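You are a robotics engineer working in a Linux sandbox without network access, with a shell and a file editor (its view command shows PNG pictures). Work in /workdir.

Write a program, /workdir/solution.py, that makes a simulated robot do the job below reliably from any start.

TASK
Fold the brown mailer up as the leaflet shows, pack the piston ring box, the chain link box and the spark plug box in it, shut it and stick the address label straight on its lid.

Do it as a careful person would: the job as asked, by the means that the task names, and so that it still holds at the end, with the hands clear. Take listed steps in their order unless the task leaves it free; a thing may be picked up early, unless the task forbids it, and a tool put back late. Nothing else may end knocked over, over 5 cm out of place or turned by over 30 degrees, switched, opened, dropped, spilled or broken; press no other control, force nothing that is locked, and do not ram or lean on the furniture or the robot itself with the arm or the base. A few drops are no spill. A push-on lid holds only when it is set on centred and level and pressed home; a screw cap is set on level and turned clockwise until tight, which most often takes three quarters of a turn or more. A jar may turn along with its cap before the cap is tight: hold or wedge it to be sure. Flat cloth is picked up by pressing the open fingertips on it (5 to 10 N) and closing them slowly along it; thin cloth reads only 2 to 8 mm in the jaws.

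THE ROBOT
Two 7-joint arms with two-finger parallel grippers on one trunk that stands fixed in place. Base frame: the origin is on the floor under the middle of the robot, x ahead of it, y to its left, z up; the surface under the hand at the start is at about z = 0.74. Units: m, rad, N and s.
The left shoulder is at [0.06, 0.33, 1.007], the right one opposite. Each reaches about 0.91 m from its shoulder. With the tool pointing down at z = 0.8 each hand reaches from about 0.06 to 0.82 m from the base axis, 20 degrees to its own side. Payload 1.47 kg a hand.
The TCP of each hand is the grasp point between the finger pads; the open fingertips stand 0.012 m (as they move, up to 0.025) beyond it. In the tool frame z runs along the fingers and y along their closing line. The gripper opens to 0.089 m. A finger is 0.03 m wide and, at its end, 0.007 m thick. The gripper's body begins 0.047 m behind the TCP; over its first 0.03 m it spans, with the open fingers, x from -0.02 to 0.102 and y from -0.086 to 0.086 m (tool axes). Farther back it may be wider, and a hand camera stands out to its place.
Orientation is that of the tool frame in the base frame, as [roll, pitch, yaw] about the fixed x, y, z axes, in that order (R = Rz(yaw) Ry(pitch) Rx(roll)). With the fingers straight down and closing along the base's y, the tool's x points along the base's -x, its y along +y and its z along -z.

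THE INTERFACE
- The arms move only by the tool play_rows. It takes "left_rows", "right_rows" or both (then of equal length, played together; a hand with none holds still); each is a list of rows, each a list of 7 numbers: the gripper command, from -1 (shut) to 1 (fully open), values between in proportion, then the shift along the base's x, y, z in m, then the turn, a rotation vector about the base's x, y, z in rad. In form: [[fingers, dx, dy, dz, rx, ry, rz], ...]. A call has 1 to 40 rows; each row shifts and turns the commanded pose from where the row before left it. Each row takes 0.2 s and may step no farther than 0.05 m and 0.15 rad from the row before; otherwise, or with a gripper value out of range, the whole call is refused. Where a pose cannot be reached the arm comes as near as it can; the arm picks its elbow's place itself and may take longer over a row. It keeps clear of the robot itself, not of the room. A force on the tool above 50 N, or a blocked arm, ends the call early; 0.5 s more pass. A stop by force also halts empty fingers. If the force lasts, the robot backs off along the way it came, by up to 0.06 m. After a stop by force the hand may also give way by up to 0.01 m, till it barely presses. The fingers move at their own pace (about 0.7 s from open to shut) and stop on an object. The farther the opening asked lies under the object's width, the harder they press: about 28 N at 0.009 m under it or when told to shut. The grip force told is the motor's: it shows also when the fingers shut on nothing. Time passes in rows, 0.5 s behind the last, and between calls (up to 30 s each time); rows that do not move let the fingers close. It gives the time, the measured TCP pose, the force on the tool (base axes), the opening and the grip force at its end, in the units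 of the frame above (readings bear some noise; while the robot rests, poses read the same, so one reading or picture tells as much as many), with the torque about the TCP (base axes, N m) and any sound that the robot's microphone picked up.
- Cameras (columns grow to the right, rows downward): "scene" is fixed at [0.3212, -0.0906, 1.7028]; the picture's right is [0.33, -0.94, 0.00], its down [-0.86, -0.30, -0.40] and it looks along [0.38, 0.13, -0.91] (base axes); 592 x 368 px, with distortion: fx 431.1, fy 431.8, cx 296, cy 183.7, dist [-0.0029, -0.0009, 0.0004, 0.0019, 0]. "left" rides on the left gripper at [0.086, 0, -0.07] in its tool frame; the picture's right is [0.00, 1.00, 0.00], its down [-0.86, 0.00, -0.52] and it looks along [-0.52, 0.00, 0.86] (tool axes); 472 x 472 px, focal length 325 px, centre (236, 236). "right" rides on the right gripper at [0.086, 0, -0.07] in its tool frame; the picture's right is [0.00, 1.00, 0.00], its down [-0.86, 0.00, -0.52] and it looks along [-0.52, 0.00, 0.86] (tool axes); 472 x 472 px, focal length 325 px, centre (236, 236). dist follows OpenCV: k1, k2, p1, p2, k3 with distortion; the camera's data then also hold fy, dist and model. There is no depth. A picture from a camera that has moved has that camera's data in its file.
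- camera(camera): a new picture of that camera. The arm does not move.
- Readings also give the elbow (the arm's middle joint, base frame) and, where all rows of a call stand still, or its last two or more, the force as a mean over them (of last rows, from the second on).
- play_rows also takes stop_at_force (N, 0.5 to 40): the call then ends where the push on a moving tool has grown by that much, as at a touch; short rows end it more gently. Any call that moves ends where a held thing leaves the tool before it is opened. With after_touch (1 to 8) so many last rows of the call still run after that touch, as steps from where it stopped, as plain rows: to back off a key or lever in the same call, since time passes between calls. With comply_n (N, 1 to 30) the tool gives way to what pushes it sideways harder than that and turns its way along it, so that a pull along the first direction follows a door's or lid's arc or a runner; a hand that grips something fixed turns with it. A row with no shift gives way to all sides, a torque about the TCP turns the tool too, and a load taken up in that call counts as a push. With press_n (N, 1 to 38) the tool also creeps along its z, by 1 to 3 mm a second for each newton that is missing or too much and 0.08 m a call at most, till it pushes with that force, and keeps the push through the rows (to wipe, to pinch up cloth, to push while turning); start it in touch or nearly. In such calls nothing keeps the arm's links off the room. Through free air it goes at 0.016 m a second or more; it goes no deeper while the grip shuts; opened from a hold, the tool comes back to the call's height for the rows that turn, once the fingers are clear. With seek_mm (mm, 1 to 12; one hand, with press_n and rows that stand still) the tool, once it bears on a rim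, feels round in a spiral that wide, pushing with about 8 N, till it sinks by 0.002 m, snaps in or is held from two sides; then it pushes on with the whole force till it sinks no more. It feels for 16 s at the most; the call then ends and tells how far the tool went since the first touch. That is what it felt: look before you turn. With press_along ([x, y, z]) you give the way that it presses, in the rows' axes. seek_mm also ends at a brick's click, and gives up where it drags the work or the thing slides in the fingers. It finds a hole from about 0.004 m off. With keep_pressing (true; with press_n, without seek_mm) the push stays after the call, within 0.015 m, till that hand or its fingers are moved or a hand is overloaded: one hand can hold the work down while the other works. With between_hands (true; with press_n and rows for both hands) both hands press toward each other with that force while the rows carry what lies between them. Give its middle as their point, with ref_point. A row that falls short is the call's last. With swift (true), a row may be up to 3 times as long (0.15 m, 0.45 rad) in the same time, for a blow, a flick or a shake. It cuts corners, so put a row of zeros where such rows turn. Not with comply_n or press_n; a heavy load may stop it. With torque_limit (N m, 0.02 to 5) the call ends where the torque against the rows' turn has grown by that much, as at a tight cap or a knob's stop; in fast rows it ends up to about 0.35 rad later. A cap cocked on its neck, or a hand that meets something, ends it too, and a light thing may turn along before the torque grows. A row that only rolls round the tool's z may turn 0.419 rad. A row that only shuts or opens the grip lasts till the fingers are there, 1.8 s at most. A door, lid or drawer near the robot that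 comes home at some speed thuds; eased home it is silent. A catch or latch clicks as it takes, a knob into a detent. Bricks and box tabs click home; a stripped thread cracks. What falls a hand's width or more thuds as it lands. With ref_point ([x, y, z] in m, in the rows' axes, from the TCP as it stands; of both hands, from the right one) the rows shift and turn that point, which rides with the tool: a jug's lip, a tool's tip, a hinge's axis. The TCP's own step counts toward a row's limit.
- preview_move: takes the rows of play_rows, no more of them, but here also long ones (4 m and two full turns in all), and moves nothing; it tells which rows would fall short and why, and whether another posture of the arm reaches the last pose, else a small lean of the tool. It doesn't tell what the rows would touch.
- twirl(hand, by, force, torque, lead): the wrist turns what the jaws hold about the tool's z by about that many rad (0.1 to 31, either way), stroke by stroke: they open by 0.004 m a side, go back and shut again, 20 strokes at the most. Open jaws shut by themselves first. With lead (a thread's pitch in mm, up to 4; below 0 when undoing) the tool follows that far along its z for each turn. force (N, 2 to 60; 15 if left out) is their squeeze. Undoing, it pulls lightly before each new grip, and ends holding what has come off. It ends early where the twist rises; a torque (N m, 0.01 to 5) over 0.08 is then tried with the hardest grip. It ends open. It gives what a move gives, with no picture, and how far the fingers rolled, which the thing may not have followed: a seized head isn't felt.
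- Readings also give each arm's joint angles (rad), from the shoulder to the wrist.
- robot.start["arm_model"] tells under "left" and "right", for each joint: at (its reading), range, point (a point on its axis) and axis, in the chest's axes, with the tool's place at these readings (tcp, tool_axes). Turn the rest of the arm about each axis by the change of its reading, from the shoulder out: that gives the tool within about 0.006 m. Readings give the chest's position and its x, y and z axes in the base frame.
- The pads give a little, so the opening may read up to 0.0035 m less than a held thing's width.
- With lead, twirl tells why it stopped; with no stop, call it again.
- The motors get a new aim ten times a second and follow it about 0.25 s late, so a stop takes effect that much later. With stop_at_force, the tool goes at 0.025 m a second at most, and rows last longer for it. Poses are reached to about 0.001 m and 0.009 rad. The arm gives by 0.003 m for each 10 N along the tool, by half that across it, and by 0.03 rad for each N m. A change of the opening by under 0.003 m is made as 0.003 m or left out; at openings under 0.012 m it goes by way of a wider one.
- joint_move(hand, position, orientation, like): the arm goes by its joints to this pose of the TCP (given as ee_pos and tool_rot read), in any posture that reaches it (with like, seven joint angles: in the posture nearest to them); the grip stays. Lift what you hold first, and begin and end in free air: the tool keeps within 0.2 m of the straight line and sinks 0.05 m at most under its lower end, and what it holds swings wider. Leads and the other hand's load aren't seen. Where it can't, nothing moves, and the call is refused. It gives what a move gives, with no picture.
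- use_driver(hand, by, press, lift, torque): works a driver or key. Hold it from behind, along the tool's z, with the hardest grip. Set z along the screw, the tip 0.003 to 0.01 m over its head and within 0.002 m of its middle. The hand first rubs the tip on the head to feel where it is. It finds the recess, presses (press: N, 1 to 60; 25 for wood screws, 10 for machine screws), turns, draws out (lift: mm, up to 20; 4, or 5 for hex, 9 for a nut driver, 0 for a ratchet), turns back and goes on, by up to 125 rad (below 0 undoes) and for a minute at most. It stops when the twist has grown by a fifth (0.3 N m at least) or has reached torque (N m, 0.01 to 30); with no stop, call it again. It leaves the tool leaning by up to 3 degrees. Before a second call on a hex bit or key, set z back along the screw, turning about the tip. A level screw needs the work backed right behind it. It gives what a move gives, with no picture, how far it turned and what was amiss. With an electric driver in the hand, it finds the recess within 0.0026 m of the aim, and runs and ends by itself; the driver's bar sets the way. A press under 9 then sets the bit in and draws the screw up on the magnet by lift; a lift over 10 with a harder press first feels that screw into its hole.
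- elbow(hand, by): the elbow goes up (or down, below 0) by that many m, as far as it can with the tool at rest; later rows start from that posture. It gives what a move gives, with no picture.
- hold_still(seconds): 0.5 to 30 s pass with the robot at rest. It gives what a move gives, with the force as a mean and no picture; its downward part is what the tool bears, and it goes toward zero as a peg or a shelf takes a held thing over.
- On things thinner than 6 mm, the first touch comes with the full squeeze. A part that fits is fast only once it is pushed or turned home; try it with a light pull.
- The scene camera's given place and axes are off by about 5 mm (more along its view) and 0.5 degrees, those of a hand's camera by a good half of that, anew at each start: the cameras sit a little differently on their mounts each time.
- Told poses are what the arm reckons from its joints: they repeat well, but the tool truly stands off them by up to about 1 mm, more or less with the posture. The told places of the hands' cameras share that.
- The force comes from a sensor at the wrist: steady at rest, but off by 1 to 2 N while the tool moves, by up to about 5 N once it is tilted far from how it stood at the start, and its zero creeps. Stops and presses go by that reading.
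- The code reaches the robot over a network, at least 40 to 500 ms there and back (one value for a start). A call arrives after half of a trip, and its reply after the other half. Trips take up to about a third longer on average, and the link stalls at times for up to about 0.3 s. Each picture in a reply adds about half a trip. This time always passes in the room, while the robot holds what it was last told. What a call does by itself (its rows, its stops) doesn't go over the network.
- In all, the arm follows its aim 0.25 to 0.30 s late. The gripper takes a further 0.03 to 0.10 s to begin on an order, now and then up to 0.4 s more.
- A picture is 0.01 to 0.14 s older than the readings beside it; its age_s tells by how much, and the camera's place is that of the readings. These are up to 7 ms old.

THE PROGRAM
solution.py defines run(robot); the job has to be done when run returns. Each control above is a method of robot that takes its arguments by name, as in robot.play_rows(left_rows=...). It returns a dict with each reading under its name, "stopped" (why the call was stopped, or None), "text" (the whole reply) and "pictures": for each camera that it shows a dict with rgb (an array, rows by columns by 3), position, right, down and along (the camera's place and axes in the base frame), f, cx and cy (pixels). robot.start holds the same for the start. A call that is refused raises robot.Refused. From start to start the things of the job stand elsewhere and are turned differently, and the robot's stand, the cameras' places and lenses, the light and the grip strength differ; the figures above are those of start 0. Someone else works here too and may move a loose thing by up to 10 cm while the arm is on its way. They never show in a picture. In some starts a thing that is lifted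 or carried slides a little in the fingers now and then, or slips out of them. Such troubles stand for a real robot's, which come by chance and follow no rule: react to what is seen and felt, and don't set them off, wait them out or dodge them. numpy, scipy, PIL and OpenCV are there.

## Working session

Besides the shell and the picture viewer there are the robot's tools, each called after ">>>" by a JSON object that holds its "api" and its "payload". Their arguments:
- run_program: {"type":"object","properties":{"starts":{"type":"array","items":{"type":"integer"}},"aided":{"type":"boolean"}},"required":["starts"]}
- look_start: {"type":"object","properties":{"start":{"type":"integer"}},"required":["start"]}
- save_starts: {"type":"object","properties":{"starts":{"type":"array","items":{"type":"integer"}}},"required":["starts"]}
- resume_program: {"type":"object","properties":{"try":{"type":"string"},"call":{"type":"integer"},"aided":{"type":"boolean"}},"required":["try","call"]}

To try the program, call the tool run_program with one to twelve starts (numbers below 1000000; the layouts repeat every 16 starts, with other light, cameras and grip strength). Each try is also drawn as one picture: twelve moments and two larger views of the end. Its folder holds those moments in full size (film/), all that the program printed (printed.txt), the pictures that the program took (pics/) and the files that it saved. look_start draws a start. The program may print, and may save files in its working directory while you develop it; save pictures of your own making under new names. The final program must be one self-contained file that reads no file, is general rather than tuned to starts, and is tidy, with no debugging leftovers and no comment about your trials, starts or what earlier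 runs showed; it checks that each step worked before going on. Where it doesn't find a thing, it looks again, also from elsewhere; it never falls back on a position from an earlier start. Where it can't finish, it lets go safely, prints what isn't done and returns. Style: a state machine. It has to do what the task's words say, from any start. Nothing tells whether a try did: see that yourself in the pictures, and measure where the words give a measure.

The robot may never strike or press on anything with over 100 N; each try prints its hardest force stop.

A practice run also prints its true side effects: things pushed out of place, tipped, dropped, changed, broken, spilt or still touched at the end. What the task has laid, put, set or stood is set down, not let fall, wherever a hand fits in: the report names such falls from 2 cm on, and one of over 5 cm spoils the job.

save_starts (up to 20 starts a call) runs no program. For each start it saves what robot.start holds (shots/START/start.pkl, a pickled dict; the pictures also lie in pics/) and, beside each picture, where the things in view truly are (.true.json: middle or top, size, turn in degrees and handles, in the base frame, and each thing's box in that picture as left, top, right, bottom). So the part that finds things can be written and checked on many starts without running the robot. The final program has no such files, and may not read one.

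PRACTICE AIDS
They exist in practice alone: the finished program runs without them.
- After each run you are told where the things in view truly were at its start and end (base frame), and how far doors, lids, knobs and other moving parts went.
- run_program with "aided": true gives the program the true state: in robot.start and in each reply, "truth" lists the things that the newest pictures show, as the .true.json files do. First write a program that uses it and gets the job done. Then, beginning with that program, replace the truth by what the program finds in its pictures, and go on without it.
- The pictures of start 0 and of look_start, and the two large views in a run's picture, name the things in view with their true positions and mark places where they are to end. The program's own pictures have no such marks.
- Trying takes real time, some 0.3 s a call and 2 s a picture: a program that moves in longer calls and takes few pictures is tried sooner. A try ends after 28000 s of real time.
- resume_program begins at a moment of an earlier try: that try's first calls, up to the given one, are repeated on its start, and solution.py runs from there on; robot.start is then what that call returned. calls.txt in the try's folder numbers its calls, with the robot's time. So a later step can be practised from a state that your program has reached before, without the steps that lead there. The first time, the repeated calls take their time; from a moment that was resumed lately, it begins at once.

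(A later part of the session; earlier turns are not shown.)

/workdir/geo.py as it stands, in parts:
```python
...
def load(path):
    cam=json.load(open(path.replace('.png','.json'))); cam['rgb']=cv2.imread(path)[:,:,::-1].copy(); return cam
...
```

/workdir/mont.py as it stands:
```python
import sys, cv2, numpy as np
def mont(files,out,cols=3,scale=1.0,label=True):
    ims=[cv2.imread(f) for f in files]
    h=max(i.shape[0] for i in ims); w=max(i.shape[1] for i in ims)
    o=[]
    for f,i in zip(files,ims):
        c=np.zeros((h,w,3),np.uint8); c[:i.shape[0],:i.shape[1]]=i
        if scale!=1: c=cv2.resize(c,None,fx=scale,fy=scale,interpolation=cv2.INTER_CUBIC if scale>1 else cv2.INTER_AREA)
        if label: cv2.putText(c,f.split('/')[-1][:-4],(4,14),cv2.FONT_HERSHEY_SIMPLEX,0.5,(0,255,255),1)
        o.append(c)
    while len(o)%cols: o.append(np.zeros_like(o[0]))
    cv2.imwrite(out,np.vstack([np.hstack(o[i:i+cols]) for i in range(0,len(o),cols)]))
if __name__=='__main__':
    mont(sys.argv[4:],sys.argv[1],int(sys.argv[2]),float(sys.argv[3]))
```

```bash
cd /workdir && cat steps.py
```

```text
def S(a): return np.sin(np.radians(a))
def C(a): return np.cos(np.radians(a))
def front(b):
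    b.play({'left':[[-60,30,150,-25,10,180]],'right':[[120,-140,150,0,0,270]]},v=45,w=0.14,grip={'left':0,'right':0})
    b.hold('left',20,36,-25,10,180,32,(0,5))
    b.pry('right',(40,-115),(0,1),270,61,13,[0,10,22,40,60])
    at=lambda y,z:[40,y-15,z,0,0,270]
    b.go('right',at(-122,1),v=12); b.go('right',at(-106,1),at(-101,12),at(-91,24),at(-58,30),at(-25,38),at(-19,30),at(-17,24),v=7)
    b.wait(8); b.show('fw'); b.go('right',at(-30,38),at(-75,40),at(-75,90),[120,-75,100,0,0,270],v=20)
def back1(b):
    b.unhold('left',90)
    b.play({'left':[[-110,10,110,0,0,150],[-110,0,110,0,-8,-90]],'right':[[170,30,130,0,0,270],[170,150,130,0,0,70]]},v=45,w=0.14); b.box()
    b.go('left',[-10,-25,100,0,-8,-90])
    b.posture('right',[110,235,100,0,0,70])
def back1b(b):
    b.hold('left',0,-26,0,-8,-90,22); b.show('hold')
    b.pry('right',(93,209.5),(-0.345,-0.939),70,157,5.7,[0,5,12,20,30,40,50,60,70],m=(0,-1),tilt=14,release=False)
    b.go('right',[105,160,140,14,0,70],[105,215,125,10,0,70],[105,285,130,10,0,70],v=15); b.show('rel')
def back2(b):
    face=lambda r,a,ly:[30,54+r*C(a)+1.5*S(a)+4.8*C(ly),1.5+r*S(a)-1.5*C(a)-4.8*S(ly),0,ly,0]
    edge=lambda a,h,lx:[35,54+223*C(a)+15+1.5*S(a),1.5+223*S(a)-h,lx,0,90]
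    b.go('right',[35,296,130,15,0,80],[35,295,5,15,0,90],v=20); b.show('eng')
    b.go('right',edge(12,43,15),edge(16,40,15),edge(20,37,15),edge(25,34,15),edge(32,31,12),edge(40,35,10),v=8); b.show(40)
    b.go('right',edge(55,50,5),edge(70,60,0),edge(88,62,0),[30,50,130,0,15,70],[30,52,85,0,30,30],face(52,97,35),v=14); b.show('p')
    b.track('right',*[face(52,a,35) for a in(107,117,127,137,145,150,150)],tag='tr')
    b.wait(8); b.go('right',face(52,135,35),face(52,110,35),face(50,90,40),face(50,70,45),v=6); b.show('rel'); b.go('right',[150,130,90,20,40,0],v=15); b.show('away'); b.pic('scene')
def mir(q,s): q=np.array(q,float); return q if s>0 else np.array([-q[0],q[1],q[2],-q[3],q[4],180-q[5]])
def ears(b,s):
    h,o=('right','left') if s>0 else ('left','right'); M=lambda *L:[mir(q,s) for q in L]
    b.go(h,*M([190,96,60,45,0,180],[134,96,24,48,0,180]),v=20)
    b.go(h,*M([128,60,22,45,0,180],[130,38,19,35,0,200],[124,22,16,27,0,225],[102,20,13,22,0,250]),v=8); b.show('e90')
    b.go(h,*M([84,20,12,20,-4,262],[66,20,12,15,-8,262],[61,23,12,15,-8,262]),v=6); b.wait(8); b.show('be')
    b.go(h,*M([68,14,12,15,-8,262],[84,6,12,18,-4,262],[110,0,14,18,0,262],[135,-10,18,15,0,262]),v=10); b.show('rel')
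    b.go(h,*M([170,-30,25,12,0,262],[170,-98,25,12,0,262],[126,-98,13,12,0,262]),v=20)
    b.go(h,*M([126,-60,13,12,0,262],[124,-35,13,14,0,262],[118,-22,13,16,0,262],[100,-20,13,18,0,262]),v=8); b.show('e90')
    b.go(h,*M([84,-20,12,16,4,262],[66,-20,12,14,8,262],[61,-23,12,12,8,262]),v=6); b.wait(8); b.show('fe')
    b.go(h,*M([68,-16,12,12,6,262],[84,-14,12,14,2,262],[110,-14,14,15,0,262],[135,-10,20,15,0,262]),v=10); b.show('rel')
def side(b,s):
    h,o=('right','left') if s>0 else ('left','right'); M=lambda *L:[mir(q,s) for q in L]; az=180 if s>0 else 0
    at=lambda x,z,l=0:[x+15,0,z,l,0,180]
    b.go(h,*M([245,0,60,0,0,180]),v=40,w=0.14)
    b.pry(h,(s*220,0),(-s,0),az,63,7,[0,15,35,55,75])
    b.go(h,*M(at(226,1)),v=15); b.show('eng')
    b.go(h,*M(at(211,1),at(206,12),at(196,24),at(175,35),at(150,40,5),at(125,40,10),at(108,36,12),at(100,24,10),at(100,14,6)),v=8); b.show('in')
    b.wait(6); b.go(h,*M(at(108,36,12),at(150,42,10),at(195,42,0)),v=15); b.show('rel')
    b.pry(h,(s*160,0),(-s,0),az,68,7,[0,15,30,45],release=False)
    b.go(h,*M(at(125,45,5),at(105,42,10),at(90,40,15)),v=8); b.show('out'); b.wait(4)
    b.go(h,*M(at(125,45,10),at(170,45,0),at(170,110,0)),v=15); b.show('rel')
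def J(x,z,gap,lean,y=0): return [x+gap/2*C(lean)-short(gap)*S(lean),y,z-gap/2*S(lean)-short(gap)*C(lean),lean,0,270]
def roll(b,s):
    h='right' if s>0 else 'left'; M=lambda *L:[mir(q,s) for q in L]
    b.go(h,*M([185,0,120,10,0,262]),v=30,w=0.14)
    W=[(135,112,62,25),(110,92,62,25),(76,78,60,25),(58,70,48,25),(56,58,42,18),(59,44,36,10),(62,30,32,2),(63,20,30,0)]
    b.go(h,*M(J(*W[0])),gaps=[62]); b.go(h,*M(*[J(*w) for w in W[1:]]),gaps=[w[2] for w in W[1:]],v=7); b.show('rolled')
    b.go(h,*M([86,0,20,0,0,270]),gaps=[13],v=2); b.show('13')
    b.go(h,*M([87.5,0,20,0,0,270]),g=0,still=5); b.show('shut')
    b.go(h,*M([87.5,0,20,0,0,270]),g=13,still=1)
    b.go(h,*M([88,7,24,0,-15,270],[88,12,23,0,-28,270],[93,12,22,0,-28,270]),v=6,w=0.1,still=1); b.show('bias')
    for z in(15,11,8,5,2):
        b.go(h,*M([93,12,z,0,-28,270]),v=3,still=2); b.show(z)
        if b.F(h)[2]>24: break
def item(b,name):
    t=b.truth[name]; p=b.M.T@(np.array(t['centre'])-b.c)*1000; return p[:2],t['yaw']-b.yaw
def pack(b,name,w,hgt,to,turn,period):
    for i in range(3):
        p,yaw=item(b,name); az=-90+(yaw+turn+90)%period
        b.go('left',[*p,70,0,0,az],g=min(89,w+24),v=45,w=0.14); b.pic('left')
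        if np.linalg.norm(item(b,name)[0]-p)<1.5: break
    z=hgt-8-short(w)
    b.go('left',[*p,30,0,0,az],v=30); b.go('left',[*p,z,0,0,az],v=12,still=1)
    b.go('left',[*p,z,0,0,az],g=w-6,still=3); b.show('grip')
    b.go('left',[*p,95,0,0,az],v=25); b.go('left',[min(p[0],-230),-10,95,0,0,-90],[to[0],-10,95,0,0,-90],[*to,70,0,0,-90],v=35,w=0.14); b.go('left',[*to,25,0,0,-90],v=20); b.go('left',[*to,z+3,0,0,-90],v=6,still=1); b.show('down')
    b.go('left',[*to,z+3,0,0,-90],g=w+5,still=3); b.go('left',[*to,36,0,0,-90],v=12)
    b.go('left',[*to,70,0,0,-90],[to[0],-10,95,0,0,-90],v=25); b.pic('left'); print(name,item(b,name)); b.go('left',[-230,-10,95,0,0,-90],v=45)
def pinch(b,s):
    h='right' if s>0 else 'left'; M=lambda *L:[mir(q,s) for q in L]
    b.go(h,*M([70,-54,110,40,0,0]),g=24,w=0.14); b.go(h,*M([30,-54,46,40,0,0]),v=15,still=1); b.go(h,*M([30,-54,46,40,0,0]),g=0,still=4)
def unpinch(b,s):
    h='right' if s>0 else 'left'; M=lambda *L:[mir(q,s) for q in L]
    b.go(h,*M([30,-54,46,40,0,0]),g=14,still=3); b.go(h,*M([30,-56,80,40,0,0],[30,-85,90,40,0,0],[130,-85,130,30,0,0]),v=15)
def holdlid(b,s,back):
    h='right' if s>0 else 'left'; M=lambda *L:[mir(q,s) for q in L]; y=110 if back else 58; x=28 if s>0 else 15
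    b.go(h,*M([130,20,250,0,0,0],[x,y,240,0,0,0]),g=89,w=0.14); b.go(h,*M([x,y,172 if back else 180,0,0,0]),v=20)
    if back: b.go(h,*M([x,75,176,0,0,0],[x,54,184,0,0,0]),gaps=[70,30],v=10)
    b.go(h,*M([x,54,188,0,0,0]),g=0,still=5); b.show('lid')
def freelid(b,s):
    h='right' if s>0 else 'left'; M=lambda *L:[mir(q,s) for q in L]; x=28 if s>0 else 15
    b.go(h,*M([x,60,188,0,0,0]),g=60,still=4); b.go(h,*M([x,60,250,0,0,0],[190,40,230,15,0,0]),v=25)
def wing(b,s):
    h='right' if s>0 else 'left'; M=lambda *L:[mir(q,s) for q in L]; W=lambda th,ly,off=0:wingpush(0,th,ly,off=off)
    b.go(h,*M([190,20,150,35,-5,0],[180,85,130,35,-5,0],W(0,-5,22)),g=0,w=0.14)
    for a in((0,-5),(30,-8),(60,-18),(90,-28),(120,-30),(140,-30),(150,-30)):
        b.go(h,*M(W(*a)),v=7); a[0]==150 and b.show(a[0])
    b.wait(8); b.go(h,*M(W(120,-30),W(90,-30),W(70,-30,10),[190,0,140,35,-15,0]),v=10); b.show('wing')
def tuck1(b):
    G=lambda L,phi,a=19,t=0:tuckgrip(L,phi,28,a,t)
    b.go('right',*[G(*a) for a in((-12,12),(-25,35),(-35,60),(-39,85),(-40,104))],v=10,w=0.12,still=1); b.show('max')
    b.go('right',G(-37,85),G(-30,60),w=0.12); b.go('right',G(-28,56),g=40,still=3); b.go('right',G(-28,56,70),v=20); b.pic('scene'); b.show('rel')
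def onflap(L,phi,a,lean,x=15):
    p=onlid(L,x,104.4,0)+lidaxes(L+phi)@[0,a,-1.5]; k=np.clip((L+phi-90+lean)/12,-1,1); R=axes([0,0,0,0,lean,0])
    e=R[:,1]*np.sign(R[1,1]); n=-lidaxes(L+phi)[:,2]
    return np.r_[p+lidaxes(L+phi)[:,1]*4.8*(-1)-e*4.8*0+n*(4.8*abs(e@n)),0,lean,0]
def tuckin(b):
    P=onflap
    b.go('right',P(-22,54,42,0)+[0,10,40,0,0,0],g=0,w=0.12); b.go('right',P(-24,52,42,0)+[0,3,3,0,0,0],v=10); b.go('right',P(-12,62,42,0),P(-5,82,42,0),v=6,still=1); b.show('on')
    unpinch(b,-1); b.go('left',[-190,-60,170,0,0,180],[-190,90,170,0,0,90],w=0.14,g=89); b.pic('scene'); b.show('free')
    b.go('right',P(10,84,42,-10),P(22,84,42,-18),P(35,84,42,-28),v=8,still=1); b.show('35')
    b.go('left',[0,95,120,0,0,90],[0,80,25,0,0,90],[0,71,25,0,0,90],v=20); b.pic('scene'); b.show('fence')
    for L,phi in((40,98),(45,109),(55,109),(62,109),(68,109)):
        b.track('right',P(L,phi,40,-40),v=5,tag=L)
    b.go('right',b.meas('right')+[0,-25,12,0,0,0],v=5); b.show('off')
    b.go('right',[5,-60,140,0,-10,0],[5,-25,140,0,0,0],w=0.12); b.go('left',[0,90,100,0,0,90],[-190,90,170,0,0,90]); b.pic('scene'); b.show('in')
    for z in(95,80,70,66,62):
        b.go('right',[5,-33,z,0,0,0],v=5,still=1); b.show(z)
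        if b.F('right')[2]>12: break
    b.wait(8); b.by('right',0,0,30,v=4); b.show('up'); b.by('right',0,0,70); b.wait(20); b.pic('scene'); b.show('end')
def flappt(L,phi,a,x=15): return onlid(L,x,104.4,0)+lidaxes(L+phi)@[0,a,-1.5]
def tipat(p,side,gap,lean):
    e=np.array([0,C(lean),-S(lean)]); u=np.array([0,S(lean),C(lean)])
    return np.r_[p-side*e*gap/2-u*short(gap),0,lean,0]
def near(L,phi,a,gap,lean=0):
    k=np.clip((90-L-phi-lean)/10+0.5,0,1)
    return tipat(flappt(L,phi,a)+[0,4.8*k,0],-1,gap,lean)
def claw(L,phi,a,r):
    p=flappt(L,phi,a); d=onlid(L,15,r,-1.5)-p; gap=np.linalg.norm(d)
    return tipat(p,-1,gap,-np.degrees(np.arctan2(d[2],d[1]))),gap
def tuckin2(b,a=39,r=68,top=110):
    g=46; P=lambda L,phi,lean:near(L,phi,a,g,lean)
    b.go('right',P(-22,54,0)+[0,10,40,0,0,0],g=g,w=0.12); b.go('right',P(-24,52,0)+[0,3,3,0,0,0],v=10); b.go('right',P(-12,62,0),P(-5,82,0),v=6,still=1); b.show('on')
    unpinch(b,-1); b.go('left',[-190,-60,170,0,0,180],[-190,90,170,0,0,90],w=0.14,g=89); b.pic('scene'); b.show('free')
    b.go('right',P(10,84,-12),P(22,84,-24),P(35,84,-35),v=8,still=1); b.show('35')
    b.go('left',[0,95,120,0,0,90],[0,80,25,0,0,90],[0,71,25,0,0,90],v=20); b.pic('scene'); b.show('fence')
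    for L,phi,lean in((40,98,-35),(45,top,-35),(55,top,-35),(61,top,-33),(66,top,-30)):
        b.track('right',P(L,phi,lean),v=5,tag=L)
    far=lambda L,g,lean:tipat(onlid(L,15,r,-1.5),1,g,lean)
    b.go('right',far(70,g,-24),v=4,still=1); b.show('turn')
    b.go('right',far(74,60,-20),gaps=[60],v=4,still=1); b.pic('scene'); b.show('open')
    b.go('left',[0,95,40,0,0,90],[-190,95,120,0,0,90]); b.show('left')
    b.go('right',far(77,70,-5),far(80,89,0),gaps=[70,89],v=4,still=1); b.show('80')
    for L in(88,93,96,99):
        b.go('right',far(L,89,0),v=4,still=1); b.show(L)
        if b.F('right')[2]>15: break
    b.wait(15); b.show('held'); b.by('right',0,0,30,v=3); b.show('up'); b.by('right',0,0,40); b.by('right',150,0,30); b.wait(20); b.pic('scene'); b.show('end')
def labelframe(b):
    t=b.truth['address label']; b.reframe([*t['centre'][:2],0.74],t['yaw'])
def lab(b,tag):
    t=b.truth['address label']; print(tag,np.round(b.M.T@(np.array(t['centre'])-b.c)*1000),t['yaw'],t['tilt'],t['foot_top_z'],'R',np.round(b.meas('right')[:3]),np.round(b.F('right'),1),b.r['right_finger_gap'])
def take(b,lean=-66,x=33):
    b.pic('scene'); labelframe(b)
    b.go('right',[x,-60,190,0,-10,0],g=22,w=0.14); b.go('right',[x,-60,140,0,lean,0],[x,-48,74,0,lean,0],w=0.14); b.go('right',[x,-17,74,0,lean,0],v=8,still=1)
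    q0=np.array([x,-11+5.5*S(lean),75.5+5.5*C(lean),0,lean,0]); A=axes(q0)
    b.go('right',q0,gaps=[8],v=2); b.go('right',q0,g=0,still=4)
    def at(dx,dz,roll): R=ry(-roll)@A; return aim(q0[:3]+[dx,0,dz],-R[:,2],R[:,0],0)
    b.go('right',at(0,2.5,3),at(-1,10,12),at(-4,25,30),v=2,w=0.05); lab(b,'peel'); b.go('right',at(-8,50,30),at(-8,80,20),v=6); b.go('right',at(-8,90,0),v=10); b.pic('right'); lab(b,'up')
def stick(b,lean=-55):
    b.pic('scene'); b.box(); top=64.5; x=20+33
    at=lambda a,dz=0:[x,35-51.5*C(a),top+51.5*S(a)+dz,0,lean,0]
    b.go('right',at(90+lean,50),w=0.14); b.go('left',[-40,-10,190,-20,0,180],g=0,w=0.14); b.pic('left','right'); lab(b,'over')
    b.go('right',at(90+lean,3),v=10); b.go('right',at(90+lean),at(25),at(15),at(7),v=4,still=1); b.pic('left','right'); lab(b,'down')
    b.go('left',[0,15,100,-30,0,180],[0,15,top+6,-30,0,180],v=15); b.go('left',[0,15,top-2,-30,0,180],v=3,still=3); b.show('press'); lab(b,'press')
    b.go('right',at(7,3),g=10,still=3); b.go('right',np.array(at(7,3))+[0,-30,0,0,0,0],v=4); b.pic('left','right'); lab(b,'free'); b.go('right',[150,-70,150,0,-30,0])
    b.go('left',[0,15,100,-30,0,180],[-10,0,170,0,0,180]); b.pic('left','scene'); lab(b,'left')
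```

```bash
cd /workdir && cat geo.py mk.sh last.sh e.py kin.py; ls runs | tail -5; cat runs/010_start13/solution.py | tail -40; echo ------; cat runs/011_start15/solution.py | tail -30
```

```text
import numpy as np, cv2, json, pickle
def project(cam,P):
    d=np.asarray(P,float)-np.array(cam['position'])
    z=d@np.array(cam['along']); x=(d@np.array(cam['right']))/z; y=(d@np.array(cam['down']))/z
    if cam.get('dist') is not None:
        k1,k2,p1,p2,k3=cam['dist']; r2=x*x+y*y; s=1+r2*(k1+r2*(k2+r2*k3))
        x,y=x*s+2*p1*x*y+p2*(r2+2*x*x), y*s+p1*(r2+2*y*y)+2*p2*x*y
    return np.stack([cam['f']*x+cam['cx'],cam.get('fy',cam['f'])*y+cam['cy']],-1),z
def load(path):
    cam=json.load(open(path.replace('.png','.json'))); cam['rgb']=cv2.imread(path)[:,:,::-1].copy(); return cam
def ortho(cam,o,u,v,nu,nv,step):
    a,b=np.meshgrid(np.arange(nu)*step,np.arange(nv)*step)
    P=np.array(o)+a[...,None]*np.array(u)+b[...,None]*np.array(v)
    uv,z=project(cam,P); uv[z<=0]=-1
    uv=(uv-0.5).astype(np.float32)
    return cv2.remap(cam['rgb'],uv[...,0],uv[...,1],cv2.INTER_CUBIC)
#!/bin/bash
cat "$@" > /workdir/solution.py
#!/bin/bash
d=$(ls -dt /workdir/runs/*/ | head -1); echo $d; grep -v '^\.$' $d/printed.txt | grep -v '^$' | tail -${1:-100}
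def run(robot):
    b=Bot(robot); b.box(); b.only=('lid',); take(b); stick(b)
import numpy as np, pickle
from scipy.spatial.transform import Rotation as Rot
MODEL=pickle.load(open('/workdir/shots/13/start.pkl','rb'))['arm_model']; CH=np.array([0,0,1.007])
def fk(h,j,m=MODEL):
    m=m[h]; R=np.eye(3); t=np.zeros(3); P=[];A=[]
    for p,a,d in zip(np.array(m['point']),np.array(m['axis']),np.array(j)-m['at']):
        P.append(R@p+t); A.append(R@a); r=Rot.from_rotvec(a/np.linalg.norm(a)*d).as_matrix(); t=t+R@(p-r@p); R=R@r
    return R@m['tcp']+t+CH,R@np.array(m['tool_axes']).T,np.array(P)+CH,np.array(A)
def jac(h,j,m=MODEL):
    p,R,P,A=fk(h,j,m); return np.vstack([np.cross(A,p-P).T,A.T])
from scipy.optimize import least_squares
def ik(h,p,R,j0,sw=None):
    rg=np.array(MODEL[h]['range']); sh=np.array(MODEL[h]['point'][0])+CH
    def res(j):
        q,Q,P,A=fk(h,j); r=np.r_[(q-p)*5,Rot.from_matrix(Q@R.T).as_rotvec()]
        return np.r_[r,0.5*(swivel(P)-sw)] if sw is not None else r
    o=least_squares(res,np.clip(j0,rg[:,0]-2,rg[:,1]+2),method='trf',max_nfev=40); return o.x,np.linalg.norm(o.fun)
def swivel(P):
    u=P[5]-P[0]; u/=np.linalg.norm(u); e=P[3]-P[0]; up=np.array([0,0,1.]); up-=up@u*u; up/=np.linalg.norm(up); return np.arctan2(e@np.cross(up,u),e@up)
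def scan(h,q,c=(0.46,-0.05),sws=(-60,-40,-20,0,20,40,60)):
    from lib import axes,rz
    M=rz(-90); R=M@axes(q); p=np.r_[c,0.74]+M@np.array(q[:3])/1000-R[:,2]*0.0245; sg=1 if h=='left' else -1
    a=-sg*np.arctan2(p[1]-0.33*sg,p[0]-0.06); j0=np.array([a,0.3,0,1.8,0,1.0,a+sg*np.radians(q[5]-90)]); j0,_=ik(h,p,R,j0,0.); out=[]
    for s in sws:
        j,e=ik(h,p,R,j0,np.radians(s)); out.append(f'{s}:'+('  x  ' if e>0.01 else f'{j[6]:.2f}'+('' if abs(j[4])<2.5 and j[3]<3.1 and j[5]>-1.6 else '!')))
    print(h,q,' '.join(out),'| J',np.round(j0,2))
078_start13
079_start13
080_start13
081_start13
082_start13
    def press(s,h,n,rows=6,**kw):
        r=s.take(s.robot.play_rows(**{h+'_rows':[[float(s.g[h]),0,0,0,0,0,0]]*rows},press_n=n,**kw)); s.sync(h); return r
    def wait(s,t): return s.take(s.robot.hold_still(seconds=t))
    def reframe(s,c,yaw):
        M=rz(yaw); c=np.array(c,float)
        for h in s.q:
            q=s.q[h]; s.q[h]=np.r_[M.T@(s.M@q[:3]+(s.c-c)*1000),(M.T@s.M)[:2,:2]@q[3:5],q[5]+s.yaw-yaw]
        s.c,s.yaw,s.M=c,yaw,M
    def box(s):
        t=s.truth['brown mailer']; s.reframe([*t['centre'][:2],0.74],t['yaw'])
    def show(s,tag='',only=None):
        ang={k:t['now'] for k,t in s.truth.items() if 'now' in t and (abs(t['now'])>=1)}
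        m=s.truth['brown mailer']
        sh=lambda k:''.join(w[0] for w in k.split()).upper() if k!='lid' else 'LID'
        f=lambda v:' '.join(f'{x:.1f}' for x in v)
        mc=s.M.T@(np.array(m['centre'])-s.c)*1000
        print(f"{tag:6s} t{s.r['t']:.0f} L[{f(s.meas('left')[:3])}|{f(s.F('left'))}] R[{f(s.meas('right')[:3])}|{f(s.F('right'))}] M {mc[0]:.0f} {mc[1]:.0f} {mc[2]:.0f} y{m['yaw']-s.yaw:.0f} t{m['tilt']} |",' '.join(f'{sh(k)}={a:.0f}' for k,a in sorted(ang.items())))
# camera azimuths in the mailer frame (mailer yaw -90): 90 = away from robot, 180 = left, 0 = right;
# toward the robot: 270 for the right hand, -90 for the left hand
def run(robot):
    b=Bot(robot); b.box()
    b.play({'left':[[-200,-50,250,0,0,-90],[-70,0,150,-20,0,-90],[-70,0,12,-20,0,-90]],'right':[[200,-50,250,0,0,270],[70,0,150,20,0,270],[70,0,12,20,0,270]]},grip={'left':0,'right':0},w=0.14)
    b.pic('scene')
    b.play({'left':[[-70,0,3,-20,0,-90]],'right':[[70,0,3,20,0,270]]},v=2,still=2); b.show('press')
    b.play({'left':[[-70,-45,3,-20,0,-90]],'right':[[70,-45,3,20,0,270]]},v=4,still=2); b.show('drag')
    b.play({'left':[[-70,-40,40,-20,0,-90]],'right':[[70,-40,40,20,0,270]]},v=10,still=2); b.show('up')
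    b.box()
    b.play({'left':[[-40,25,40,-30,0,-90],[-40,25,10,-30,0,-90]],'right':[[150,-100,150,0,0,0],[45,-135,40,0,-40,0]]},w=0.14)
    b.go('left',[-40,25,1,-30,0,-90],v=2)
    b.go('right',[45,-135,-14,0,-40,0],[45,-112,-14,0,-40,0],v=6); b.show('under')
    def at(th,r=50):
        t=np.radians(th); l=max(-40+0*th,min(0,-40+(th-50))); a=np.radians(l)
        return [45,-54-r*np.cos(t)-1.5*np.sin(t)-7*np.cos(a),1.5+r*np.sin(t)-1.5*np.cos(t)+7*np.sin(a),0,l,0]
    th0=0
    for th in (20,45,90,110,130,150):
        b.go('right',*[at(t) for t in np.linspace(th0,th,8)],v=5,still=3); b.show(f'th{th}')
        th0=max(0,th-70)
        b.go('right',*[at(t) for t in np.linspace(th,th0,8)],v=8,still=3); b.show('rel')
        if th==90: b.wait(10); b.show('wait')
    b.wait(20); b.show('wait')
------
        sh=lambda k:''.join(w[0] for w in k.split()).upper() if k!='lid' else 'LID'
        f=lambda v:' '.join(f'{x:.1f}' for x in v)
        mc=s.M.T@(np.array(m['centre'])-s.c)*1000
        print(f"{tag:6s} t{s.r['t']:.0f} L[{f(s.meas('left')[:3])}|{f(s.F('left'))}] R[{f(s.meas('right')[:3])}|{f(s.F('right'))}] M {mc[0]:.0f} {mc[1]:.0f} {mc[2]:.0f} y{m['yaw']-s.yaw:.0f} t{m['tilt']} |",' '.join(f'{sh(k)}={a:.0f}' for k,a in sorted(ang.items())))
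# camera azimuths in the mailer frame (mailer yaw -90): 90 = away from robot, 180 = left, 0 = right;
# toward the robot: 270 for the right hand, -90 for the left hand
def run(robot):
    b=Bot(robot); b.box()
    b.play({'left':[[-250,-50,250,0,0,-90],[-110,0,150,0,0,-90],[-110,0,6,0,0,-90]],'right':[[200,-50,250,0,0,270],[110,0,150,0,0,270],[110,0,6,0,0,270]]},grip={'left':0,'right':0},w=0.14)
    b.pic('scene')
    def both(y,z,l=0,**kw): b.play({'left':[[-110,y,z,-l,0,-90]],'right':[[110,y,z,l,0,270]]},**kw)
    both(0,1,v=2,still=2); b.show('press')
    both(-25,1,v=4,still=1); b.show('drag')
    both(-25,-2,v=2,still=2); b.show('press')
    both(-50,-2,v=4,still=1); b.show('drag')
    both(-47,40,v=10)
    b.box()
    b.play({'left':[[-40,25,40,-30,0,-90],[-40,25,10,-30,0,-90]],'right':[[150,-100,150,0,0,0],[45,-135,40,0,-35,0]]},w=0.14)
    b.go('left',[-40,25,-2,-30,0,-90],v=2)
    b.go('right',[45,-135,-12,0,-35,0],[45,-112,-12,0,-35,0],v=6); b.show('under')
    def at(th,r=52):
        t=np.radians(th); l=max(-35,min(0,-35+(th-50))); a=np.radians(l)
        return [45,-54-r*np.cos(t)-1.5*np.sin(t)-7*np.cos(a),1.5+r*np.sin(t)-1.5*np.cos(t)+7*np.sin(a),0,l,0]
    th0=0
    for th in (20,45,90,110,130,150):
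        b.go('right',*[at(t) for t in np.linspace(th0,th,8)],v=5,still=3); b.show(f'th{th}')
        th0=max(0,th-70)
        b.go('right',*[at(t) for t in np.linspace(th,th0,8)],v=8,still=3); b.show('rel')
        if th==90: b.wait(10); b.show('wait')
    b.wait(20); b.show('wait')
```

```bash
cd /workdir && python3 mont.py tmp/all16.png 4 0.8 $(for i in $(seq 0 15); do echo shots/$i/pics/000_scene.png; done); ls shots/0/pics; cat shots/0/pics/000_scene.json; nproc; free -g
```

```text
000_left.json
000_left.png
000_left.true.json
000_right.json
000_right.png
000_right.true.json
000_scene.json
000_scene.png
000_scene.true.json
{"position": [0.3212, -0.0906, 1.7028], "right": [0.3332, -0.9429, 0.0], "down": [-0.8625, -0.3048, -0.4039], "along": [0.3809, 0.1346, -0.9148], "f": 431.1, "cx": 296.0, "cy": 183.7, "fy": 431.8, "dist": [-0.0029, -0.0009, 0.0004, 0.0019, 0], "model": "radial", "age_s": 0.104}2
               total        used        free      shared  buff/cache   available
Mem:               3           0           3           0           0           3
Swap:              0           0           0
```

View /workdir/tmp/all16.png

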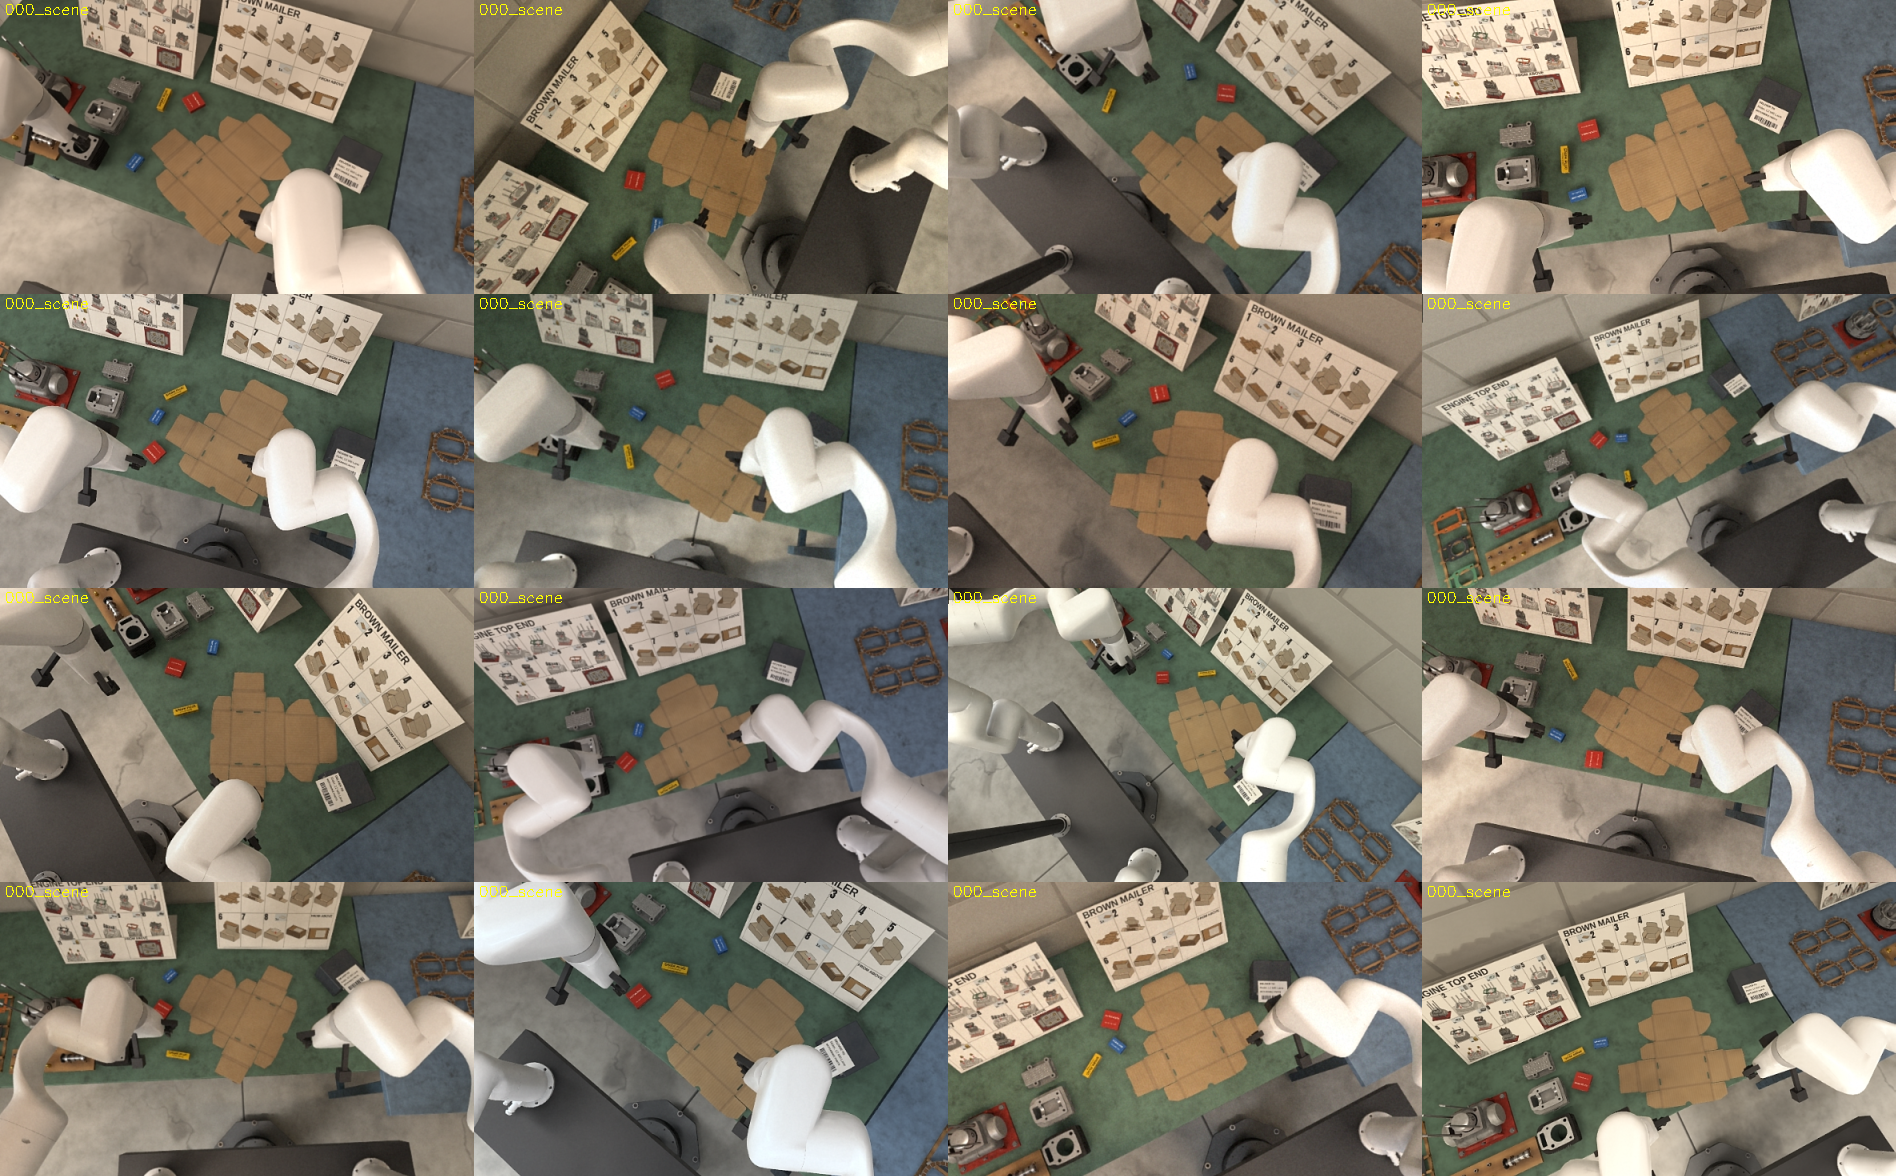

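```bash
cd /workdir && cat > tmp/lay.py <<'E'
import json,pickle,numpy as np,glob
for i in range(16):
    T={}
    for f in glob.glob(f'shots/{i}/pics/*.true.json'):
        for t in json.load(open(f))['things']: T[t['name']]=t
    s=pickle.load(open(f'shots/{i}/start.pkl','rb'))
    g=lambda n:(f"{T[n]['centre'][0]*1000:.0f},{T[n]['centre'][1]*1000:.0f},{T[n]['yaw']:.0f}" if n in T else '-')
    print(i,'M',g('brown mailer'),'| R',g('piston ring box'),'C',g('chain link box'),'P',g('spark plug box'),'| L',g('address label'),'| hands',np.round(np.array(s['left_ee_pos'])*1000).astype(int),np.round(np.array(s['right_ee_pos'])*1000).astype(int))
print(sorted(T))
print({k:v for k,v in T['address label'].items()})
print(s.keys())
print({h:np.round(s['arm_model'][h]['range'],2).tolist() for h in('left','right')})
E
python3 tmp/lay.py
```

```text
0 M 573,88,-115 | R 814,246,-128 C 562,331,168 P 790,338,3 | L 710,-266,-100 | hands [505 406 989] [ 445 -130 1056]
1 M 454,-142,-81 | R 708,54,110 C 571,142,-66 P 624,244,-107 | L 594,-346,-84 | hands [ 442  140 1058] [ 427 -176 1004]
2 M 335,-140,-88 | R 631,-4,128 C 602,131,57 P 347,248,26 | L 588,-335,-90 | hands [ 434  160 1044] [ 415 -205 1052]
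3 M 561,-11,15 | R 674,319,99 C 487,364,101 P 594,394,179 | L 636,-201,-124 | hands [ 408  344 1057] [ 448 -118 1016]
4 M 493,32,-105 | R 447,277,59 C 565,304,-15 P 659,267,-49 | L 555,-320,-98 | hands [ 386  256 1086] [ 454  -90 1038]
5 M 454,-33,-110 | R 740,177,-54 C 598,235,-109 P 447,219,-153 | L 577,-332,-113 | hands [ 406  222 1047] [ 430 -170 1018]
6 M 583,-64,-56 | R 780,231,53 C 650,247,176 P 550,238,-31 | L 746,-373,-63 | hands [ 445  218 1012] [ 546 -200  982]
7 M 565,49,-79 | R 747,393,114 C 714,302,-113 P 537,347,-12 | L 692,-225,-80 | hands [486 389 995] [ 455  -86 1038]
8 M 614,48,-125 | R 547,376,129 C 691,371,46 P 498,229,-19 | L 713,-229,-103 | hands [ 366  283 1087] [ 446 -126 1026]
9 M 480,109,-78 | R 492,396,124 C 598,329,-26 P 368,269,104 | L 660,-214,-121 | hands [ 473  409 1036] [ 461  -39 1007]
10 M 562,-90,-113 | R 608,224,-38 C 701,303,-83 P 772,105,-34 | L 534,-377,-95 | hands [ 473  242 1009] [ 568 -277  995]
11 M 572,-12,-108 | R 441,128,5 C 497,273,74 P 736,283,40 | L 642,-333,-122 | hands [ 465  263 1025] [ 510 -184  976]
12 M 585,1,-29 | R 643,332,-124 C 774,306,135 P 475,273,-101 | L 699,-335,-56 | hands [ 493  297 1002] [ 438 -149 1048]
13 M 459,-53,-94 | R 447,264,-10 C 726,177,61 P 581,235,-64 | L 638,-281,-114 | hands [ 401  231 1068] [ 430 -173 1059]
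14 M 528,63,-91 | R 742,257,-129 C 659,275,-154 P 634,371,124 | L 582,-234,-118 | hands [ 292  656 1063] [ 450 -107 1023]
15 M 562,33,-107 | R 671,363,52 C 773,255,-103 P 773,358,93 | L 692,-324,-97 | hands [ 430  249 1033] [ 445 -125 1003]
['address label', 'brown mailer', 'brown mailer front wall', 'brown mailer inside', 'brown mailer left front ear', 'brown mailer left inner wall', 'brown mailer left outer wall', 'brown mailer left wall top', 'brown mailer right back ear', 'brown mailer right front ear', 'brown mailer right inner wall', 'brown mailer right outer wall', 'brown mailer right wall top', 'chain link box', 'piston ring box', 'spark plug box']
{'name': 'address label', 'centre': [0.692, -0.324, 0.815], 'size': [0.09, 0.07, 0.0], 'yaw': -97.0, 'tilt': 0, 'foot_top_z': [0.815, 0.816]}
dict_keys(['stopped', 'text', 't', 'left_ee_pos', 'left_tool_rot', 'left_ft_force', 'left_torque', 'left_finger_gap', 'left_finger_force', 'left_joint angles', 'left_elbow', 'right_ee_pos', 'right_tool_rot', 'right_ft_force', 'right_torque', 'right_finger_gap', 'right_finger_force', 'right_joint angles', 'right_elbow', 'chest position', 'chest axes', 'pictures', 'arm_model'])
{'left': [[-3.05, 3.05], [-2.02, 2.06], [-3.05, 3.05], [-0.05, 3.16], [-3.05, 3.05], [-1.66, 3.11], [-3.05, 3.05]], 'right': [[-3.05, 3.05], [-2.02, 2.06], [-3.05, 3.05], [-0.05, 3.16], [-3.05, 3.05], [-1.66, 3.11], [-3.05, 3.05]]}
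```

```bash
cd /workdir; mkdir -p src; ls runs/043_start13/pics | head; ls runs/082_start13/pics | head -20; grep -v '^\.$' runs/043_start13/printed.txt | cut -c1-220 | tail -32; cat shots/0/pics/000_left.json; for i in 0 1 2 3 4 5 6 7 8 9 10 11 12 13 14 15; do python3 -c "
import json;c=json.load(open('shots/$i/pics/000_scene.json'));l=json.load(open('shots/$i/pics/000_left.json'));print($i,c['position'],c['f'],c.get('dist'),l['f'],l.get('dist'))"; done
```

```text
078_scene.json
078_scene.png
455_scene.json
455_scene.png
456_scene.json
456_scene.png
465_right.json
465_right.png
466_scene.json
466_scene.png
469_left.json
469_left.png
470_right.json
470_right.png
473_left.json
473_left.png
474_right.json
474_right.png
479_left.json
479_left.png
480_right.json
480_right.png
hold t76 L[-1 -27 4|0 -0 20|g0] R[110 235 100|-0 0 0|g0] M 0 0 1 y0 t0 | FW=85 LFE=-8 RFE=-8
pry 0:8.0 5:5.7 12:5.9 20:5.4 30:4.8 40:4.6 50:5.9 60:0.4 t97 L[-1 -28 4|-1 -1 22|g0] R[97 141 133|0 0 0|g0] M 0 0 1 y-1 t0 | BW=11 FW=85 LFE=-8 LID=13 RFE=-8
rel t100 L[-1 -28 4|-1 -2 22|g0] R[105 284 131|-0 0 0|g0] M 0 0 1 y-1 t0 | BW=11 FW=85 LFE=-8 LID=13 RFE=-8
eng t104 L[-1 -28 4|-1 -1 21|g0] R[35 294 5|0 -0 0|g0] M 0 0 1 y-1 t0 | BW=11 FW=85 LFE=-8 LID=-2 RFE=-8
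40 t108 L[-1 -28 4|-1 -2 22|g0] R[35 240 111|1 3 1|g0] M 0 0 1 y-1 t0 | BW=34 FW=85 LFE=-8 LID=8 RFE=-8 TF=2
p t116 L[-1 -28 4|-1 -1 22|g0] R[30 52 51|1 2 1|g0] M 0 0 1 y-1 t0 | BW=97 FW=85 LFE=-8 LID=5 RFE=-8 TF=1
tr t117 L[-1 -28 4|-1 -1 22|g0] R[30 45 49|1 3 0|g0] M 0 -1 2 y-1 t0 | BW=104 FW=85 LFE=-8 LID=4 RFE=-8 TF=1
tr t118 L[-1 -28 4|-1 -2 22|g0] R[30 38 47|0 6 2|g0] M 0 -1 1 y-1 t0 | BW=112 FW=85 LFE=-8 LID=-8 RFE=-8 TF=1
tr t120 L[-1 -28 4|-1 -2 22|g0] R[30 31 44|1 9 5|g0] M 0 -1 1 y-1 t0 | BW=120 FW=85 LFE=-8 LID=-21 RFE=-8 TF=1
   close 7 [ -1 -28   4  -1  -9 -90] [29 15 31  0 35  0]
tr t121 L[-1 -28 5|-1 -2 22|g0] R[30 21 36|1 8 8|g0] M 0 -1 1 y-1 t0 | BW=135 FW=85 LFE=-8 LID=-46 RFE=-8 TF=1
tr t122 L[-1 -28 5|-2 -3 22|g0] R[30 19 34|1 10 15|g0] M 0 -1 1 y-1 t0 | BW=137 FW=85 LBE=-4 LFE=-8 LID=-50 RBE=-4 RFE=-8 TF=1
tr t123 L[-1 -28 5|-2 -4 23|g0] R[30 17 31|3 12 24|g0] M 0 -1 1 y-1 t0 | BW=142 FW=85 LBE=-4 LFE=-8 LID=-56 RBE=-13 RFE=-8 TF=1
   close 7 [ -1 -28   5  -1 -10 -90] [30  2 11  0 35  0]
tr t124 L[-1 -28 5|-2 -5 23|g0] R[30 16 29|2 14 28|g0] M 0 -1 1 y-1 t0 | BW=145 FW=85 LBE=-4 LFE=-8 LID=-59 RBE=-21 RFE=-8 TF=1
rel t137 L[-1 -28 4|-1 -2 21|g0] R[30 75 44|-1 -0 -0|g0] M 0 -1 1 y-1 t0 | BW=92 FW=85 LBE=-4 LFE=-8 LID=-29 RBE=-14 RFE=-8 TF=1
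away t139 L[-1 -28 4|-1 -2 22|g0] R[149 129 90|-0 -1 -0|g0] M 0 -1 1 y-1 t0 | BW=83 FW=85 LBE=-14 LFE=-8 LID=-29 RBE=-14 RFE=-8 TF=1
{"position": [0.418, 0.4057, 1.0597], "right": [-0.0, 1.0, 0.0023], "down": [0.8557, -0.0011, 0.5174], "along": [0.5174, 0.002, -0.8557], "f": 324.7, "cx": 236.0, "cy": 236.0, "age_s": 0.109}0 [0.3212, -0.0906, 1.7028] 431.1 [-0.0029, -0.0009, 0.0004, 0.0019, 0] 324.7 None
1 [0.4069, 0.1055, 1.7462] 395.5 [-0.0029, -0.0009, 0.0004, 0.0019, 0] 324.7 None
2 [0.2853, -0.1379, 1.7866] 413.8 [-0.0029, -0.0009, 0.0004, 0.0019, 0] 324.7 None
3 [0.393, 0.141, 1.7297] 425.5 [-0.0029, -0.0009, 0.0004, 0.0019, 0] 324.7 None
4 [0.3538, -0.0316, 1.8098] 410.6 [-0.0029, -0.0009, 0.0004, 0.0019, 0] 324.7 None
5 [0.2497, -0.0926, 1.7436] 396.6 [-0.0029, -0.0009, 0.0004, 0.0019, 0] 324.7 None
6 [0.3235, -0.2734, 1.7358] 459.9 [-0.0029, -0.0009, 0.0004, 0.0019, 0] 324.7 None
7 [0.4083, 0.2746, 1.7415] 304.5 [-0.0029, -0.0009, 0.0004, 0.0019, 0] 324.7 None
8 [0.4277, -0.1351, 1.7661] 416.1 [-0.0029, -0.0009, 0.0004, 0.0019, 0] 324.7 None
9 [0.3875, 0.103, 1.8033] 366.9 [-0.0029, -0.0009, 0.0004, 0.0019, 0] 324.7 None
10 [0.3242, -0.2469, 1.7691] 308.3 [-0.0029, -0.0009, 0.0004, 0.0019, 0] 324.7 None
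11 [0.3749, -0.1091, 1.7732] 384.6 [-0.0029, -0.0009, 0.0004, 0.0019, 0] 324.7 None
12 [0.2819, 0.0692, 1.7695] 372.3 [-0.0029, -0.0009, 0.0004, 0.0019, 0] 324.7 None
13 [0.3328, -0.112, 1.7555] 445.0 [-0.0029, -0.0009, 0.0004, 0.0019, 0] 324.7 None
14 [0.3639, 0.1736, 1.9055] 455.9 [-0.0029, -0.0009, 0.0004, 0.0019, 0] 324.7 None
15 [0.4126, 0.2015, 1.7612] 369.3 [-0.0029, -0.0009, 0.0004, 0.0019, 0] 324.7 None
```

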